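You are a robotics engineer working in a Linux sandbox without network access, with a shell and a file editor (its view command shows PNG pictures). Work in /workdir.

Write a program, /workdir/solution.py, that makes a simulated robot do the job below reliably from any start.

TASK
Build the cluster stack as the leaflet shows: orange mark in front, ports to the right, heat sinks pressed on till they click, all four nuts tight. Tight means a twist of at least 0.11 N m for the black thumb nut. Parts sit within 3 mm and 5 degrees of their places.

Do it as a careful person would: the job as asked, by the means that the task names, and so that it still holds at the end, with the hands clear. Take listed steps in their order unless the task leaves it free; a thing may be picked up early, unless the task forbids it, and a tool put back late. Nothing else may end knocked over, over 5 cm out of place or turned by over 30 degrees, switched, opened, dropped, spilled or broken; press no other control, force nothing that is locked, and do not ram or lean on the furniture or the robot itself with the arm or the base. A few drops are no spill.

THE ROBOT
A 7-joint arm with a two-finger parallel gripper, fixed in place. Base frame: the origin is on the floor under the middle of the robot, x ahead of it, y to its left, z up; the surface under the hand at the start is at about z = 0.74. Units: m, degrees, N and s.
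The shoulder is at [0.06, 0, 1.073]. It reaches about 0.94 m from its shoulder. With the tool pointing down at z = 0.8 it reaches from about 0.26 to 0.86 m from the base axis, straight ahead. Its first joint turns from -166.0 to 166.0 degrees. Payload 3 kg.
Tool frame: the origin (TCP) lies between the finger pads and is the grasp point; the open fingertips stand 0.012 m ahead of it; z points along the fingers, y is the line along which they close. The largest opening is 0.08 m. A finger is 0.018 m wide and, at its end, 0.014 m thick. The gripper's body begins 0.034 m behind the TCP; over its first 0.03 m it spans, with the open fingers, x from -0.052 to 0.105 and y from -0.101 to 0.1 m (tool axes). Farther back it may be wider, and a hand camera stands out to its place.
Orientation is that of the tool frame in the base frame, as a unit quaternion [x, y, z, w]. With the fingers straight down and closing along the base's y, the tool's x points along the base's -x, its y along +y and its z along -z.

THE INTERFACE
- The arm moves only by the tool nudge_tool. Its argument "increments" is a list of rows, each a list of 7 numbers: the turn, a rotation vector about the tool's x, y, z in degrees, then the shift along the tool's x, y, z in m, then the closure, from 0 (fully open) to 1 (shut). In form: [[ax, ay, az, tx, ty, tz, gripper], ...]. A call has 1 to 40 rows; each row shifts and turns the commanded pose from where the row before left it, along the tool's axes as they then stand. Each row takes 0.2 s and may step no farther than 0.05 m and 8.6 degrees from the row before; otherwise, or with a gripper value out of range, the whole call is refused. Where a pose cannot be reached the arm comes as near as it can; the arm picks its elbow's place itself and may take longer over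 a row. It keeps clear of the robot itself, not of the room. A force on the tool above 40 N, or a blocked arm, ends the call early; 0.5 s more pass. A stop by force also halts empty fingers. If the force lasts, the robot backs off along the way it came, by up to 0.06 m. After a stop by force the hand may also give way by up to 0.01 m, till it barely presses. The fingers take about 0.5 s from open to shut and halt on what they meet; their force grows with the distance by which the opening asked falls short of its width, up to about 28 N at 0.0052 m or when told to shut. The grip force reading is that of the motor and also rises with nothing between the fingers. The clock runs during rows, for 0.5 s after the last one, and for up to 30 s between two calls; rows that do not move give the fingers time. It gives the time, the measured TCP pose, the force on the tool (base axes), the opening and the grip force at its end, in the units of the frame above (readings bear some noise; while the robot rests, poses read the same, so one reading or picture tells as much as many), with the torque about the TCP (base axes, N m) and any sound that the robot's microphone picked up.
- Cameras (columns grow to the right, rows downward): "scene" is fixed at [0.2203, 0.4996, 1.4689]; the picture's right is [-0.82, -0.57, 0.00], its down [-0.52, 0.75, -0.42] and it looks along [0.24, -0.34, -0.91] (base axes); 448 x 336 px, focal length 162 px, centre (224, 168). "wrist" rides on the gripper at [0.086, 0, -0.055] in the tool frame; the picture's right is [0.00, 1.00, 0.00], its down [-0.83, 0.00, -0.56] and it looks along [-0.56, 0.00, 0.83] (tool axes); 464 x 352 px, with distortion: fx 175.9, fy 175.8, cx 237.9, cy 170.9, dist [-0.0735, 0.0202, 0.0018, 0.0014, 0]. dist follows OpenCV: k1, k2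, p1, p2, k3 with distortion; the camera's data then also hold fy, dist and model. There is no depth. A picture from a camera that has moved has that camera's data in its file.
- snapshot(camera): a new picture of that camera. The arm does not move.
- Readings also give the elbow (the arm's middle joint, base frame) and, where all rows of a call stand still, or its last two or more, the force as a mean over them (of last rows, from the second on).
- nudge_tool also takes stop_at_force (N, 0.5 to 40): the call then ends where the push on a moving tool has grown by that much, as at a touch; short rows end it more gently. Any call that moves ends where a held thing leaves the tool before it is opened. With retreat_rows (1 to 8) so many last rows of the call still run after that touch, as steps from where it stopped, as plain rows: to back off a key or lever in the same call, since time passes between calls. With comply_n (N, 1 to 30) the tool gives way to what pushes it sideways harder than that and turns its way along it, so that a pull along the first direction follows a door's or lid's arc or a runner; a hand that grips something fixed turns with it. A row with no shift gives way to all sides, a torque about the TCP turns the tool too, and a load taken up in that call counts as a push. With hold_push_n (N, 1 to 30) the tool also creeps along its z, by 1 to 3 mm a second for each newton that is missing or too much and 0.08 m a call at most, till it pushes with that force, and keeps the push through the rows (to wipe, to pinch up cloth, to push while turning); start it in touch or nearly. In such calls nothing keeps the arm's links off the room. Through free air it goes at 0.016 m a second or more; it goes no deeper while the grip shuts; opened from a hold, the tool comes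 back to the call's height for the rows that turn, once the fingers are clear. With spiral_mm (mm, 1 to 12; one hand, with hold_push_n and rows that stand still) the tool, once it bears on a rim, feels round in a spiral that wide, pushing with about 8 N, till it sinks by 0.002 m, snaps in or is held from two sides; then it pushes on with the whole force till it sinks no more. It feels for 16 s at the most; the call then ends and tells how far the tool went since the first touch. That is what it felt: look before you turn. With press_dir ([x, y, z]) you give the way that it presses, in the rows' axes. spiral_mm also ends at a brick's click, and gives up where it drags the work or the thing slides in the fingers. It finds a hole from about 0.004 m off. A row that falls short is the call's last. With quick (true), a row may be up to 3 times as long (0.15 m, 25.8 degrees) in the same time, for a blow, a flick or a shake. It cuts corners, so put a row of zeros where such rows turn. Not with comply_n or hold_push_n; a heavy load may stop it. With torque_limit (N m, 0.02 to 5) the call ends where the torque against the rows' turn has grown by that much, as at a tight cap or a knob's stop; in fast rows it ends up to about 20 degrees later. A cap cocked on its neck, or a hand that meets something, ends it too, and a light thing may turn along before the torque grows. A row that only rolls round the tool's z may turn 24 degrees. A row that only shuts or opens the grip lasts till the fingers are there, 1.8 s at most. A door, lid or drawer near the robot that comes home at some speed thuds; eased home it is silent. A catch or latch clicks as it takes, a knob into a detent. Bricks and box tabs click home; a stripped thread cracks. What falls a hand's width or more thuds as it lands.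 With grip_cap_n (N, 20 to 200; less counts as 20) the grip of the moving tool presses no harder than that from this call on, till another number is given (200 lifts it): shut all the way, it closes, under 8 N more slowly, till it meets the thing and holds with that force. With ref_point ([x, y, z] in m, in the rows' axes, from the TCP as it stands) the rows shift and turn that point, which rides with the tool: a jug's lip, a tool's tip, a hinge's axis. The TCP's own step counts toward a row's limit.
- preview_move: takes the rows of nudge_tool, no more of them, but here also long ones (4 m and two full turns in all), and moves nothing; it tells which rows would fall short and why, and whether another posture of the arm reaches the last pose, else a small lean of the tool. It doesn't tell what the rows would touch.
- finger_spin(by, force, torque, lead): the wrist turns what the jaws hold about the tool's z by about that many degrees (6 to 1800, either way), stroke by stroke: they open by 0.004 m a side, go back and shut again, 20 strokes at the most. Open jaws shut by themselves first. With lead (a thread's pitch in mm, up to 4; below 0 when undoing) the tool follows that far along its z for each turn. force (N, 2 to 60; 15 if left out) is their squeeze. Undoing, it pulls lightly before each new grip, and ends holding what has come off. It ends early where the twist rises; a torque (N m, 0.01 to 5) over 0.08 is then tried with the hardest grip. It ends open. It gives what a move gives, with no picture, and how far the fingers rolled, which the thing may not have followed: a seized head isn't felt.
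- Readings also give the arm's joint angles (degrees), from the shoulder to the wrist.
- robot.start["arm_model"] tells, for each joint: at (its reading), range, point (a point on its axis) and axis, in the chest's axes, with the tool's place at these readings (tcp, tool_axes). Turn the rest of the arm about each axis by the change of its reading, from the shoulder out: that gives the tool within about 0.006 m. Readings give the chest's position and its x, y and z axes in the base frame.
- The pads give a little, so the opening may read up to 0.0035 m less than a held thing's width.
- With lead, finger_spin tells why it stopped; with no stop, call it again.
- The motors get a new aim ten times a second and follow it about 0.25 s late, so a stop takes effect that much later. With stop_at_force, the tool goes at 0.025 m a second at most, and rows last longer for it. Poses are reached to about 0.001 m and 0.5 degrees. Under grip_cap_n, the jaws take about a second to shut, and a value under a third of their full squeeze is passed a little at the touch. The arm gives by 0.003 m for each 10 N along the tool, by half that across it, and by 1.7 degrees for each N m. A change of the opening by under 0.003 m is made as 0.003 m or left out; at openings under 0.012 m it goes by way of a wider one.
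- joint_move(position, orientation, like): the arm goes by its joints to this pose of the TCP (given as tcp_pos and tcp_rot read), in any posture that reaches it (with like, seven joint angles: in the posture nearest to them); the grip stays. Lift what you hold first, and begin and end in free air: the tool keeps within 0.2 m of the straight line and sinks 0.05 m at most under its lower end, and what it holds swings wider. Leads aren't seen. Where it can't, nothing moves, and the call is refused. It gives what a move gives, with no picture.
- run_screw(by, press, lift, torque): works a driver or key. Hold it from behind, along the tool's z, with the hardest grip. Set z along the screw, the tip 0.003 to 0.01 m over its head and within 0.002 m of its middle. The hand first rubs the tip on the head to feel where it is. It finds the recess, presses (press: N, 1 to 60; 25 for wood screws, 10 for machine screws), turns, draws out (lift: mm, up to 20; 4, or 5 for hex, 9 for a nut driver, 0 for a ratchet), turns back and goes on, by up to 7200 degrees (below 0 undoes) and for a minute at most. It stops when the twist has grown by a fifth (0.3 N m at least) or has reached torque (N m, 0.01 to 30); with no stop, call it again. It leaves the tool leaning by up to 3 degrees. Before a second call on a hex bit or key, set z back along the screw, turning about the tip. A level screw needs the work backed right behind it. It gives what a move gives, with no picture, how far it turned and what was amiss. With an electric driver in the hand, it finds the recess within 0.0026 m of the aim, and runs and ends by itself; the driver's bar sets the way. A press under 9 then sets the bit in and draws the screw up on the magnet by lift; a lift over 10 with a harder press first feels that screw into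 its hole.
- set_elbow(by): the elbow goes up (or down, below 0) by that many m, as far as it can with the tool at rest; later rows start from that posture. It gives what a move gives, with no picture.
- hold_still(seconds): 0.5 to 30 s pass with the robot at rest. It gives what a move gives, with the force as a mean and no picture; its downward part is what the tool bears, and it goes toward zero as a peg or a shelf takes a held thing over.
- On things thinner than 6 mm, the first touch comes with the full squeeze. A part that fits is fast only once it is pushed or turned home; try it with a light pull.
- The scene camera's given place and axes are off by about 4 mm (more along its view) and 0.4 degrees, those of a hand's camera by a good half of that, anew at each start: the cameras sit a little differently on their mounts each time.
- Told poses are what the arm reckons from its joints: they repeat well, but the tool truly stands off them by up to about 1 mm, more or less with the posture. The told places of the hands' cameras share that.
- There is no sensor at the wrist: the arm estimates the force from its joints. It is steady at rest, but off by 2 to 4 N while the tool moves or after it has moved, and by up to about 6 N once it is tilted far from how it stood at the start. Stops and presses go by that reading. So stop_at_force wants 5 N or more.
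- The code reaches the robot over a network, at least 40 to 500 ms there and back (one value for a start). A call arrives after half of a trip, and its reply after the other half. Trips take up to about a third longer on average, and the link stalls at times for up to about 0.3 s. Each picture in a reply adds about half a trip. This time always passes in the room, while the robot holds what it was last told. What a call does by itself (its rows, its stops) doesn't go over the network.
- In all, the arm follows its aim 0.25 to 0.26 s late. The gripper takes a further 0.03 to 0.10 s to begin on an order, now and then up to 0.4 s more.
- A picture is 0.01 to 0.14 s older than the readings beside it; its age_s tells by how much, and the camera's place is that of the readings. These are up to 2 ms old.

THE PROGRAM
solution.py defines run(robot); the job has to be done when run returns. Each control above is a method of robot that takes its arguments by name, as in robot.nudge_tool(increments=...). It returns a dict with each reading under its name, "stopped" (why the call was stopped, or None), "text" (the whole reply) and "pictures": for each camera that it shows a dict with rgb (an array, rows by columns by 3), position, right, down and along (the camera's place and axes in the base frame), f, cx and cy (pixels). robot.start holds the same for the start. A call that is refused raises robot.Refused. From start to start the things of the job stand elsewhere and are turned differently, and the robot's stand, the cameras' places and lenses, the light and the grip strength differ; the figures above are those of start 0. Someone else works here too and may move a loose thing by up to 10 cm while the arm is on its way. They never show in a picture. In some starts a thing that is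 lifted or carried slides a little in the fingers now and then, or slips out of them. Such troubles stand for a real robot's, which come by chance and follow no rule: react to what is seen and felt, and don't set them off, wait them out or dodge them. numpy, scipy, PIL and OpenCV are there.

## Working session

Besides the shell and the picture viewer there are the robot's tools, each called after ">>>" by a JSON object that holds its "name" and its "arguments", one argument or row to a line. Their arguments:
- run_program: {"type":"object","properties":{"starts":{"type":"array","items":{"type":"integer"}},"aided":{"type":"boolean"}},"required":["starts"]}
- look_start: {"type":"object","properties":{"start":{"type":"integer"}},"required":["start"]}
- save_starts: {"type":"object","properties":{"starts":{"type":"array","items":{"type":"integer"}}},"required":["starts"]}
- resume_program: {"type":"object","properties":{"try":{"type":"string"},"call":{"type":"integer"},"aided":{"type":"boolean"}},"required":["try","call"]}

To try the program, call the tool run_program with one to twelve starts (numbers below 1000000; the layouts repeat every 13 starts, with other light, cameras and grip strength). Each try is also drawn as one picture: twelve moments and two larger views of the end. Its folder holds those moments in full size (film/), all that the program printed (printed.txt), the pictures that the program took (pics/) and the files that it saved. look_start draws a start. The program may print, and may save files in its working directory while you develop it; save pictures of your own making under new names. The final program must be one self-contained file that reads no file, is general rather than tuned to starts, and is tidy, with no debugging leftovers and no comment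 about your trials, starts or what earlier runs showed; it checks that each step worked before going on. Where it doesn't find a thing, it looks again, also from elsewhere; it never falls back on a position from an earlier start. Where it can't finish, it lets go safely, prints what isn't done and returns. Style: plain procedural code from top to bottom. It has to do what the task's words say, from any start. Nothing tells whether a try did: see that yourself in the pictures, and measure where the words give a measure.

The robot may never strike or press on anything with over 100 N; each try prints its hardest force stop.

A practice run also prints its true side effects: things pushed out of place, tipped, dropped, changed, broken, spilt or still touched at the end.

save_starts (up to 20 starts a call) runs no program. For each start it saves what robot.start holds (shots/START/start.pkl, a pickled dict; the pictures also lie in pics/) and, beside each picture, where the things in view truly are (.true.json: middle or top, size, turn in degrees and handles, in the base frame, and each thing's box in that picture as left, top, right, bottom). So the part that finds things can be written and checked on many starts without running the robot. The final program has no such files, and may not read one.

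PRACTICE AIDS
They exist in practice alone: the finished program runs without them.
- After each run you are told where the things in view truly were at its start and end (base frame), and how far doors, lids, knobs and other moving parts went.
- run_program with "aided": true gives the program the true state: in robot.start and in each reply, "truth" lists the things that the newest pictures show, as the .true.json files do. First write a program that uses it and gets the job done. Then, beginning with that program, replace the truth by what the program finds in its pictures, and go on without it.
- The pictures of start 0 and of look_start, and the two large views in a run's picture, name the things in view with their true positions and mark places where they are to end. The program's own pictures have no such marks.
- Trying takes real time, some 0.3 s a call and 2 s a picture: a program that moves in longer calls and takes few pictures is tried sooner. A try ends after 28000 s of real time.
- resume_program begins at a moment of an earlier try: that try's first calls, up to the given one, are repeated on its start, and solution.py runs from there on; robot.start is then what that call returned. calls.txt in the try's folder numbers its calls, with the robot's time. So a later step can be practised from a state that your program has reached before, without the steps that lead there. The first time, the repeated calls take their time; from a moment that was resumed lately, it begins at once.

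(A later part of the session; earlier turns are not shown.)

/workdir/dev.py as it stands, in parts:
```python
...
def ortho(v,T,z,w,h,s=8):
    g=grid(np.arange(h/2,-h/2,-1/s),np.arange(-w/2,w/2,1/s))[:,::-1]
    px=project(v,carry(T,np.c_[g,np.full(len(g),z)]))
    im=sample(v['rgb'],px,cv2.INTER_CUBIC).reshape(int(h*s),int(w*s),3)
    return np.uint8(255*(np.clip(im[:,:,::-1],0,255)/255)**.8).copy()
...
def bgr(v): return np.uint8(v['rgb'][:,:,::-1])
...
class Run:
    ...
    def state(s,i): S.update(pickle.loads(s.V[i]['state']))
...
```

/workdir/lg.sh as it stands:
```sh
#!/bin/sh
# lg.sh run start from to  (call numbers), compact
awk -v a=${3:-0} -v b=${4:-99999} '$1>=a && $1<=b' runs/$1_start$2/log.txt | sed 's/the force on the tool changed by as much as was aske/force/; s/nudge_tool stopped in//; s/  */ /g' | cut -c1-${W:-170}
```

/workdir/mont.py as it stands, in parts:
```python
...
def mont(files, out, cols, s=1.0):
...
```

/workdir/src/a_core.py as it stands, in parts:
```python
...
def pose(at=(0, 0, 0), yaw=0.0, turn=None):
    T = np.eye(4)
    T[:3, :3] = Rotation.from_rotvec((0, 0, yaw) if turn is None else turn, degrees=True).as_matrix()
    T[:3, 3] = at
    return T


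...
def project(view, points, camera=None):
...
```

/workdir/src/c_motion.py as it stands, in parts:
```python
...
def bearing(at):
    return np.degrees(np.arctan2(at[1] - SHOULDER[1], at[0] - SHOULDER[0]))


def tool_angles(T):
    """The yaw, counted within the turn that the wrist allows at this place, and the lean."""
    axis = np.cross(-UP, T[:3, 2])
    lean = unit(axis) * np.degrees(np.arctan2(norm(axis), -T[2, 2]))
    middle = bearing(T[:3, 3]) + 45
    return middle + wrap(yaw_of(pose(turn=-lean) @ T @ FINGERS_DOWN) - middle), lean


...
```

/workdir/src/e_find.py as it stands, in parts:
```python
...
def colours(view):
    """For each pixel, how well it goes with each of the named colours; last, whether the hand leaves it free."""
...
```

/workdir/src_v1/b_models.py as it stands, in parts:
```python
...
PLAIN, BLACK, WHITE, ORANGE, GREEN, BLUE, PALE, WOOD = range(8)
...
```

```bash
cd /workdir; cat > q.py <<'E'
from dev import *
a=Run(26,27); b=Run(26,38); c=Run(26,37)
print([(i,v['tag']) for i,v in enumerate(c.V)][-12::3])
mont.mont([bgr(a[i]) for i in (37,38,39)]+[bgr(b[i]) for i in (54,55,56)]+[bgr(c[i]) for i in (-3,-2,-1)],'v/a.png',3,1)
r=Run(26,32)
for i in range(6,11): T=r.V[i]['tool']; print(i,r.V[i]['tag'],T[:3,3],tool_angles(T),bearing(T[:3,3]))
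print([t for t in a.V[39]['truth'] if 'green' in t['name']])
E
python3 q.py; W=150 sh lg.sh 026 37 60 | grep -v "survey ->\|fit_stack\|recover" | head -120
```

```text
[(224, 'install'), (227, ''), (230, ''), (233, '')]
6  [368.9  368.94 969.97] (np.float64(49.93061014798293), array([ 0.05,  0.22, -0.  ])) 50.06132008813212
7  [448.63 283.13 969.97] (np.float64(36.21918850777628), array([-0.2 ,  0.24,  0.  ])) 36.07479200592526
8 calibrate [389.1  414.67 860.34] (np.float64(-29.922807869990976), array([-0.1, -0. ,  0. ])) 51.56359508800423
9 calibrate [392.01 397.55 860.85] (np.float64(49.86512422154743), array([ 0.05,  0.06, -0.  ])) 50.13321958035439
10  [ 438.08 -263.56 1040.19] (np.float64(-35.15388110010576), array([-0.02,  0.12,  0.  ])) -34.8803795744983
[{'name': 'green node board', 'centre': [0.444, 0.541, 0.794], 'size': [0.094, 0.058, 0.017], 'yaw': 131.0, 'tilt': 54, 'foot_top_z': [0.751, 0.837]}]
 67 126 locate -> green [635.4 403.8 752.2] y-145.7 t15.7 s1.94
 67 126 plan_grasp -> grasp w21 slant0 lean16 lead7.5 r0 k0 gap9.0 reach147 c0.8
 77 139 grip v36 moved 0.76 sup 0.94 [ -0. -36.9 18.5] lean 0.3
 80 144 INJECT green odd at [582.2 397.9 890. ] from stack 239
 81 144 ! nudge_tool None thud F [-1.4, -0.1, 0.3] w 0.0306 at [581.3 398.5 890.6] q7 -55.9 Tz 0.34 0.32
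 82 147 MISHAP it slipped out of the fingers v37
 84 150 install v37 green [ 0. 0. 22.] real 134
 90 161 fit_seated -> v39 green None 0.52
 90 161 find_astray v40 STRAY green [614.8 420.2 879.9] y-132.5 t33.3 s2.00 |true d[ 25.2 -22.6 -96.8] t16 y-146.0
 96 172 detect_strays -> v40-42 STRAY green [647.4 306.5 775.4] y132.2 t66.7 s0.54 |true d[ 14.4 -41.6 -29.7] t0 y134.0
 102 183 detect_strays -> v40-45 STRAY green [651.1 274.9 766.2] y130.1 t46.9 s0.72 |true d[ 0.2 -18.7 -22.9] t0 y134.0
 102 183 find_astray -> STRAY green [651.1 274.9 766.2] y130.1 t46.9 s0.72 |true d[ 0.2 -18.7 -22.9] t0 y134.0
 102 183 MISHAP it is not on its seat v46
 103 186 install v46 green [ 0. 0. 22.] real 159
 109 197 locate -> green [656. 259.8 740.3] y133.7 t0.3 s1.60
 109 197 plan_grasp -> grasp w21 slant0 lean0 lead7.5 r0 k0 gap15.0 reach157 c0.0
 119 212 grip v52 moved 0.84 sup 0.95 [ -0.3 -36.9 18.8] lean 0.4
 129 223 line_up -> v58
 140 247 fit_seated -> v60 green [0.2 0.1 0. ] y0.0 t0.4 0.91
 140 247 install v61 sink [-8. -2. 24.] real 211
 146 259 locate -> sink [485.7 608.5 740.2] y74.7 t0.0 s1.68
 146 259 plan_grasp -> grasp w27 slant5 lean5 lead7.0 r0 k12 gap7.5 reach44 c2.4
 156 271 grip v67 moved 0.77 sup 0.87 [ 1.1 0.5 17.6] lean 5.7
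 157 273 INJECT sink 5/10 at [442.7 584.4 823.8] from stack 49
 159 275 MISHAP it slipped out of the fingers v68
 161 278 install v68 sink [-8. -2. 24.] real 232
 167 288 fit_seated -> v70 green [ 0.2 -0.2 0. ] y0.4 t0.2 0.95
 167 288 fit_seated -> v70 sink None 0.25
 167 288 find_astray v71 STRAY sink [395.1 559.8 790.5] y43.4 t0.2 s2.00 |true d[ 92.9 48.2 -20. ] t1 y-2.0
 173 298 detect_strays -> v71-73 STRAY sink [484.6 604.5 760.3] y60.0 t144.7 s0.78 ; STRAY sink [523.7 642. 807. ] y52.5 t26.5 s0.70 ; STRAY sink [397
 173 298 find_astray -> STRAY sink [484.6 604.5 760.3] y60.0 t144.7 s0.78
 173 298 MISHAP it is not on its seat v74
 174 315 install v74 sink [-8. -2. 24.] real 270
 180 325 detect_strays -> v74-76 STRAY sink [482.1 601.9 755. ] y57.9 t180.0 s0.56
 180 325 locate -> STRAY sink [482.1 601.9 755. ] y57.9 t180.0 s0.56
 181 325 preview every row is in reach
 181 325 plan_grasp -> grasp w27 slant155 lean25 lead7.0 r0 k12 gap8.2 reach30 c40.7
 191 357 grip v80 moved 0.12 sup 0.17 [-2.5 0. 1.2] lean 155.0
 191 357 put_aside v81 
 192 357 preview every row is in reach
 194 364 grip v81 moved 2.35 sup 0.25 [-2.5 0. 1.2] lean 155.0
 204 382 detect_strays -> v82-84 STRAY sink [234.2 712.3 753.5] y0.0 t90.0 s0.56 |true d[ 0.2 -1.4 -0.5] t90 y-8.0
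 204 382 locate -> STRAY sink [234.2 712.3 753.5] y0.0 t90.0 s0.56 |true d[ 0.2 -1.4 -0.5] t90 y-8.0
 205 382 preview every row is in reach
 205 382 plan_grasp -> grasp w27 slant60 lean30 lead7.0 r0 k12 gap10.4 reach82 c9.7
 219 410 grip v90 moved 1.01 sup 0.75 [-7.5 -0. 14.6] lean 60.0
 219 410 put_aside v91 
 220 410 preview every row is in reach
 222 415 grip v91 moved 1.02 sup 0.99 [-7.5 -0. 14.6] lean 60.0
 223 415 ! row 12: the force on the tool changed by as much as was ask F [-0.8, -0.9, -1.1] w 0.0265 at [487.4 369.4 758.5] q7 18.5 Tz -0.02 0.1
 231 432 locate -> sink [479.2 369.5 740.3] y1.0 t0.0 s1.79
 231 432 plan_grasp -> grasp w27 slant0 lean0 lead7.0 r0 k0 gap15.0 reach234 c0.0
 239 445 grip v97 moved 0.57 sup 0.98 [ 0.5 0.5 17.3] lean 0.3
 243 450 line_up -> v100
 252 464 fit_seated -> v102 green [ 0.2 -0.2 0.1] y0.2 t0.3 0.96
 252 464 fit_seated -> v102 sink [-0.2 -0.2 1. ] y-0.4 t0.0 0.98
 252 464 press_on_top v103 
 256 470 ! row 23: the force on the tool changed by as much as was ask F [-2.1, -0.8, 0.9] w 0.0 at [395.3 561. 792.3] q7 -14.1 Tz 0.24 -0.01
 261 480 ! nudge_tool None snap F [-4.1, -4.4, 10.6] w 0.0 at [395.4 561. 791.2] q7 -14.2 Tz 0.0 -0.03
 262 483 press -> True
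 269 496 fit_seated -> v106 green [-0. -0.2 0.2] y-0.1 t0.2 0.97
 269 496 fit_seated -> v106 sink [0. 0. 0.1] y-0.3 t0.0 0.99
 269 496 install v107 spacer [39. 22. 23.6] real 443
 275 508 locate -> spacer [372.8 473.1 739.9] y0.0 t0.0 s1.72
 275 508 plan_grasp -> grasp w12 slant0 lean0 lead7.5 r0 k0 gap11.0 reach227 c0.0
 283 520 grip v112 moved 0.64 sup 0.96 [-0. 0.4 24.3] lean 0.0
 291 526 line_up -> v117
 300 548 fit_seated -> v119 spacer [-0.2 0.5 -0.7] y-0.0 t0.0 0.88
 300 548 install v120 spacer [-39. 22. 23.6] real 484
 306 559 locate -> spacer [367.3 413.8 740. ] y0.0 t0.0 s1.78
 306 559 plan_grasp -> grasp w12 slant0 lean0 lead7.5 r0 k0 gap14.2 reach278 c0.0
 316 573 grip v126 moved 0.52 sup 0.85 [ 0.4 0.5 25. ] lean 0.2
 320 578 line_up -> v129
 329 600 fit_seated -> v131 spacer [ 0.1 0.3 -0.2] y0.0 t0.0 0.96
 329 600 install v132 spacer [-39. -22. 23.6] real 523
 335 611 locate -> spacer [435. 426.7 740. ] y0.0 t0.0 s1.72
 335 611 plan_grasp -> grasp w12 slant0 lean0 lead7.5 r0 k0 gap15.0 reach226 c0.0
 347 625 grip v139 moved 0.46 sup 0.84 [-0.1 0.4 24.9] lean 0.0
 353 630 line_up -> v143
 362 652 fit_seated -> v145 spacer [-0.4 0.2 -0.4] y0.0 t0.0 0.99
 362 652 install v146 spacer [ 39. -22. 23.6] real 567
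 368 663 locate -> spacer [484.1 472.6 739.9] y0.0 t0.0 s1.69
 368 663 plan_grasp -> grasp w12 slant0 lean0 lead7.5 r0 k0 gap5.7 reach161 c0.0
 378 676 grip v152 moved 0.42 sup 0.85 [-0.4 0.4 24.5] lean 0.0
 381 680 INJECT spacer odd at [449. 493. 890.] from stack 78
 382 680 ! nudge_tool None thud F [1.6, 0.0, -1.6] w 0.022 at [449.8 491.5 887.7] q7 -58.0 Tz 0.15 0.19
 383 682 MISHAP it slipped out of the fingers v153
 385 685 install v153 spacer [ 39. -22. 23.6] real 591
 391 697 fit_seated -> v155 spacer None 0.45
 391 697 find_astray v156 STRAY spacer [451.1 503.3 866.3] y-8.6 t28.0 s2.00 |true d[ 33.7 -25.2 -95. ] t0 y120.0
 397 707 detect_strays -> v156-158 STRAY spacer [462.2 500.2 740.1] y83.9 t1.0 s1.64 |true d[ 0.6 -0.2 -0.1] t0 y50.0 ; STRAY spacer [271.4 593.4 746.
 397 707 find_astray -> STRAY spacer [462.2 500.2 740.1] y83.9 t1.0 s1.64 |true d[ 0.6 -0.2 -0.1] t0 y50.0
 397 707 MISHAP it is not on its seat v159
 398 713 install v159 spacer [ 39. -22. 23.6] real 612
 404 724 locate -> spacer [462.5 500.3 740.1] y0.0 t0.0 s1.91
 404 724 plan_grasp -> grasp w12 slant10 lean10 lead7.5 r0 k0 gap4.6 reach153 c1.8
 414 737 grip v165 moved 0.41 sup 0.98 [-2.4 0.4 24.8] lean 10.2
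 418 746 line_up -> v168
 427 768 fit_seated -> v170 spacer [-0.3 0.2 -0.5] y0.0 t0.0 0.99
 427 768 install v171 blue [ 0. 0. 45.6] real 657
 433 778 locate -> blue [275. 592.7 740.1] y-135.3 t0.1 s1.64
 433 778 plan_grasp -> grasp w21 slant0 lean0 lead7.5 r0 k0 gap15.0 reach196 c0.0
 443 792 grip v177 moved 0.90 sup 0.96 [ -0.9 -37.1 17.9] lean 0.5
 449 798 line_up -> v181
 458 818 fit_seated -> v183 blue [0.1 0.5 0.2] y0.1 t0.2 0.96
 458 818 install v184 sink [-8. -2. 47.6] real 701
 464 830 locate -> sink [613.5 423.7 740.2] y14.1 t0.0 s1.87
 464 830 plan_grasp -> grasp w27 slant0 lean0 lead7.0 r0 k0 gap15.0 reach98 c0.0
 474 842 grip v190 moved 0.58 sup 0.97 [-0.2 0.6 16.8] lean 0.2
 475 843 INJECT sink 5/15 at [548. 466.1 791.9] from stack 171
 477 846 MISHAP it slipped out of the fingers v191
 479 848 install v191 sink [-8. -2. 47.6] real 722
 485 859 fit_seated -> v193 blue [0.1 0.5 0. ] y0.4 t0.3 0.96
 485 859 fit_seated -> v193 sink None 0.30
 485 859 find_astray v194 STRAY sink [482.5 504. 833.2] y-22.6 t0.4 s2.00 |true d[ 20.4 -27. -93.7] t180 y-106.0
 491 870 detect_strays -> v194-196 STRAY sink [488.2 479.5 759.1] y76.2 t79.6 s0.68 |true d[ 7.7 -0.6 -13.5] t180 y-106.0 ; STRAY sink [529.3 639.7 80
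 491 870 find_astray -> STRAY sink [488.2 479.5 759.1] y76.2 t79.6 s0.68 |true d[ 7.7 -0.6 -13.5] t180 y-106.0
 491 870 MISHAP it is not on its seat v197
 492 885 install v197 sink [-8. -2. 47.6] real 757
 498 895 detect_strays -> v197-199 STRAY sink [501.9 478. 755. ] y73.9 t180.0 s0.55 |true d[ 1.1 -1. -0.5] t180 y-106.0
```

View /workdir/v/a.png

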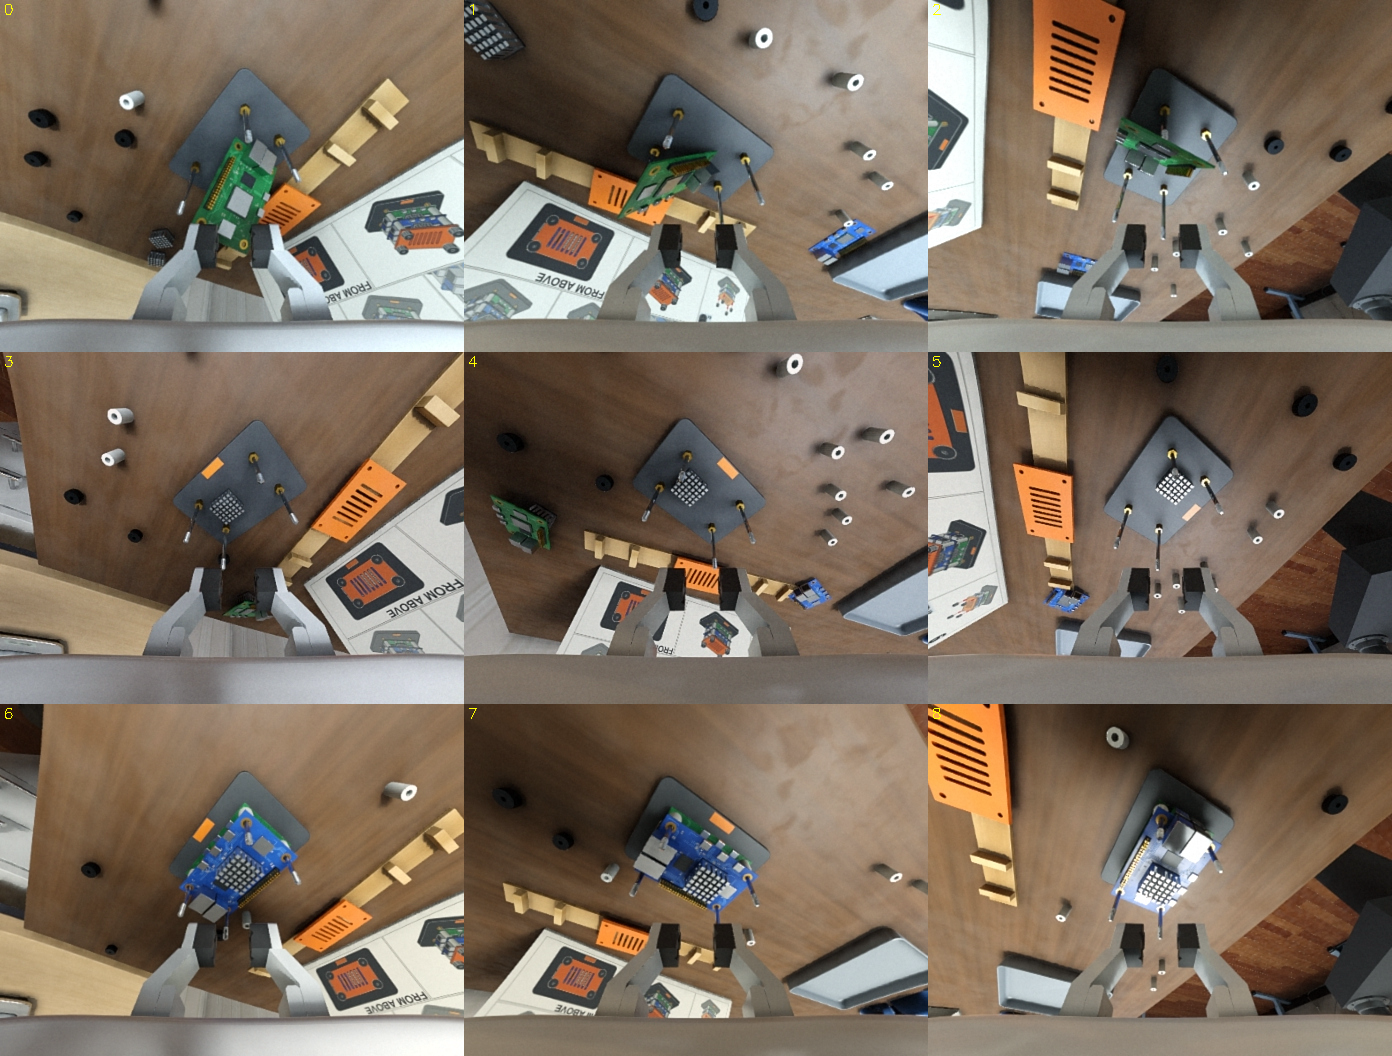

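```bash
cd /workdir; W=150 sh lg.sh 026 37 560 | grep -v "recover\|preview" | head -24; sh lg.sh 026 27 65 80 >/dev/null; python3 - <<'E'
from dev import *
c=Run(26,37); print([t for t in c.V[-1]['truth'] if 'sink' in t['name'] or 'blue' in t['name']])
E
grep -n "^ *2[0-1] " runs/026_start32/calls.txt | head
```

```text
 567 1026 fit_stack -> v224 n3 [ 0. -0.1 0.1] y-0.1 t0.0 0.85
 567 1026 fit_seated -> v224 blue [ 0.1 0.2 -0.1] y0.6 t0.3 0.97
 567 1026 fit_seated -> v224 sink [0.3 0.1 0.9] y-0.6 t0.0 0.98
 567 1026 press_on_top v225 
 573 1033 ! row 23: the force on the tool changed by as much as was ask F [-0.9, -0.3, 0.9] w 0.0 at [396.9 560.5 816. ] q7 -13.8 Tz 0.06 0.08
 583 1049 ! nudge_tool None snap F [-2.9, -6.7, 23.5] w 0.0 at [396.5 560.7 814.2] q7 -13.7 Tz 0.11 0.11
 584 1052 press -> True
 591 1064 fit_stack -> v229 n3 [0.2 0. 0.1] y-0.0 t0.0 0.87
 591 1064 fit_seated -> v229 blue [-0.1 -0.2 -0.1] y0.4 t0.3 0.95
 591 1064 fit_seated -> v229 sink [-4.9 -4.8 -0.3] y-0.2 t0.0 0.78
 599 1077 fit_stack -> v232 n3 [-0.3 -0.1 0.1] y0.2 t0.0 0.85
 599 1077 fit_seated -> v232 blue [ 0.1 -0.2 -0.4] y0.1 t0.4 0.98
 599 1077 fit_seated -> v232 sink [-5. -4.9 -0.5] y-0.1 t0.0 0.76
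 606 1089 fit_stack -> v235 n3 [0. 0. 0.] y0.1 t0.0 0.86
 606 1089 fit_seated -> v235 blue [ 0.1 -0.2 -0.5] y0.0 t0.3 0.98
 606 1089 fit_seated -> v235 sink [-2.4 -2.3 3.8] y-0.6 t0.0 0.63
 608 1093 end real 959 cpu 136 mem 185
[{'name': 'blue node board', 'centre': [0.404, 0.555, 0.794], 'size': [0.094, 0.058, 0.017], 'yaw': -47.0, 'tilt': 0, 'foot_top_z': [0.786, 0.803]}, {'name': 'clip-on heat sink', 'centre': [0.397, 0.56, 0.771], 'size': [0.027, 0.027, 0.015], 'yaw': -137.0, 'tilt': 0, 'foot_top_z': [0.764, 0.779]}, {'name': 'clip-on heat sink', 'centre': [0.396, 0.56, 0.795], 'size': [0.027, 0.027, 0.015], 'yaw': -137.0, 'tilt': 0, 'foot_top_z': [0.787, 0.802]}]
20:20 40.1 s nudge_tool
21:21 41.1 s nudge_tool
```

```bash
cd /workdir; cat > q.py <<'E'
from dev import *
r=Run(26,37); ims=[]; ims2=[]
def crop(v,at,n=90,s=2.5):
    p=project(v,np.array(at,float)); c=tuple(map(float,p))
    a=cv2.getRectSubPix(bgr(v),(n,n),c); col=colours(v); b=cv2.getRectSubPix(np.ascontiguousarray(col[...,[PLAIN,BLACK,WOOD]]),(n,n),c)
    return [cv2.resize(x,None,fx=s,fy=s,interpolation=cv2.INTER_CUBIC) for x in (a,b)]
for idx,at in (((74,75,76),(484,604,748)),((82,83,84),(234,712,753)),((197,198,199),(502,478,748)),((194,195,196),(502,478,748))):
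    r.state(idx[0]); o=[crop(r[i],at) for i in idx]; ims+=[x[0] for x in o]+[x[1] for x in o]
mont.mont(ims,'v/a.png',6,1)
E
python3 q.py
```

```text
(no output)
```

View /workdir/v/a.png

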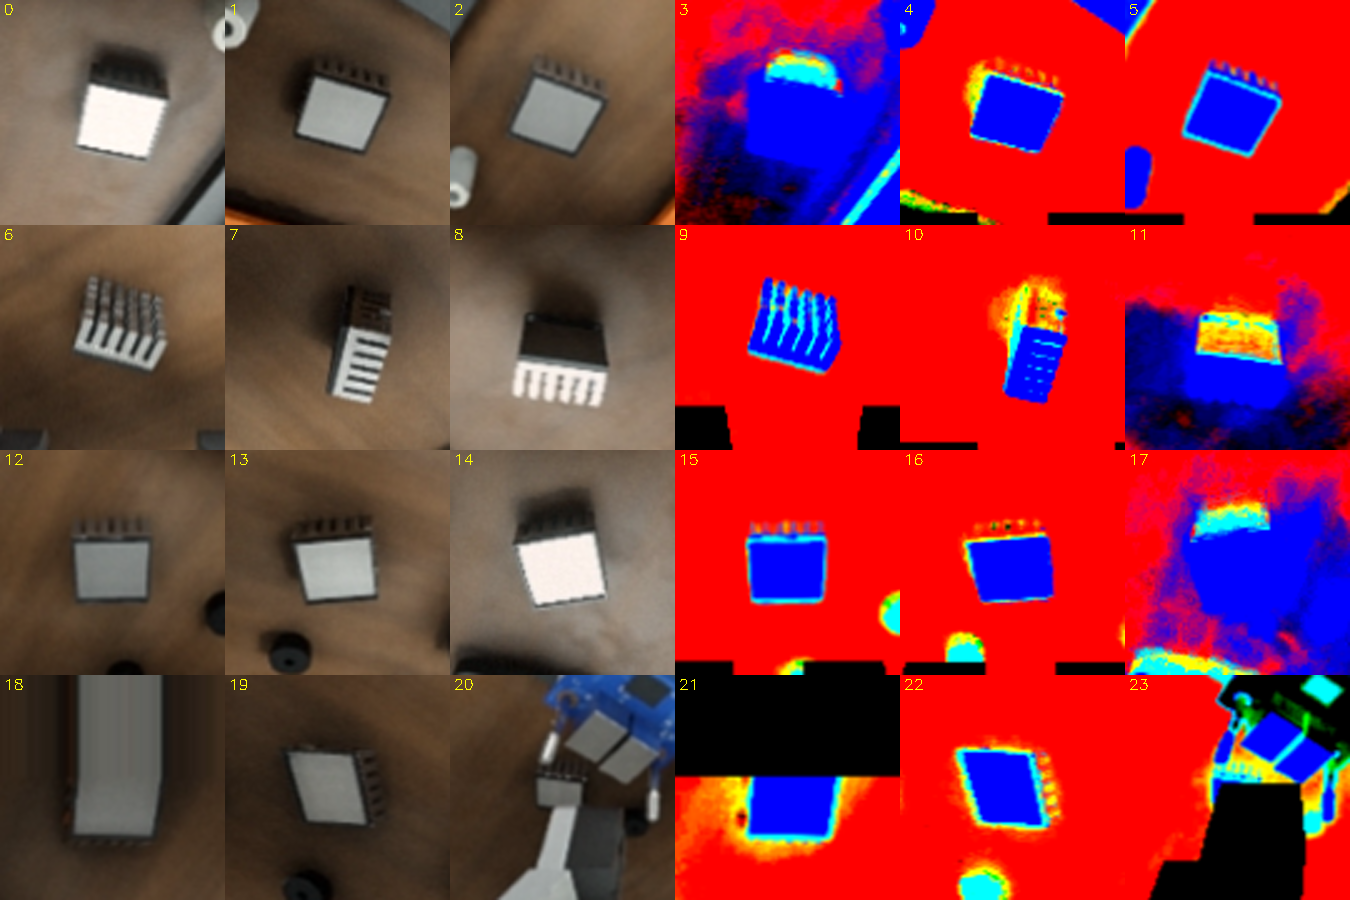

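```bash
cd /workdir; cat > q.py <<'E'
from dev import *
r=Run(26,37); ims=[]
for idx,z in (((82,83,84),767),((197,198,199),755)):
    r.state(idx[0]); t=min([t for t in r.V[idx[0]]['truth'] if 'sink' in t['name']],key=lambda t:-t['tilt']); print(t)
    T=pose((t['centre'][0]*1000,t['centre'][1]*1000,0),t['yaw'])
    for i in idx:
        im=ortho(r[i],T,z,40,40,6)
        for k in range(0,240,30): im[k,:6]=im[:6,k]=(0,0,255)
        ims.append(im)
mont.mont(ims,'v/a.png',6,1)
E
python3 q.py
```

```text
{'name': 'clip-on heat sink', 'centre': [0.227, 0.712, 0.753], 'size': [0.027, 0.027, 0.015], 'yaw': -8.0, 'tilt': 90, 'foot_top_z': [0.74, 0.767]}
{'name': 'clip-on heat sink', 'centre': [0.503, 0.477, 0.747], 'size': [0.027, 0.027, 0.015], 'yaw': -106.0, 'tilt': 180, 'foot_top_z': [0.74, 0.755]}
```

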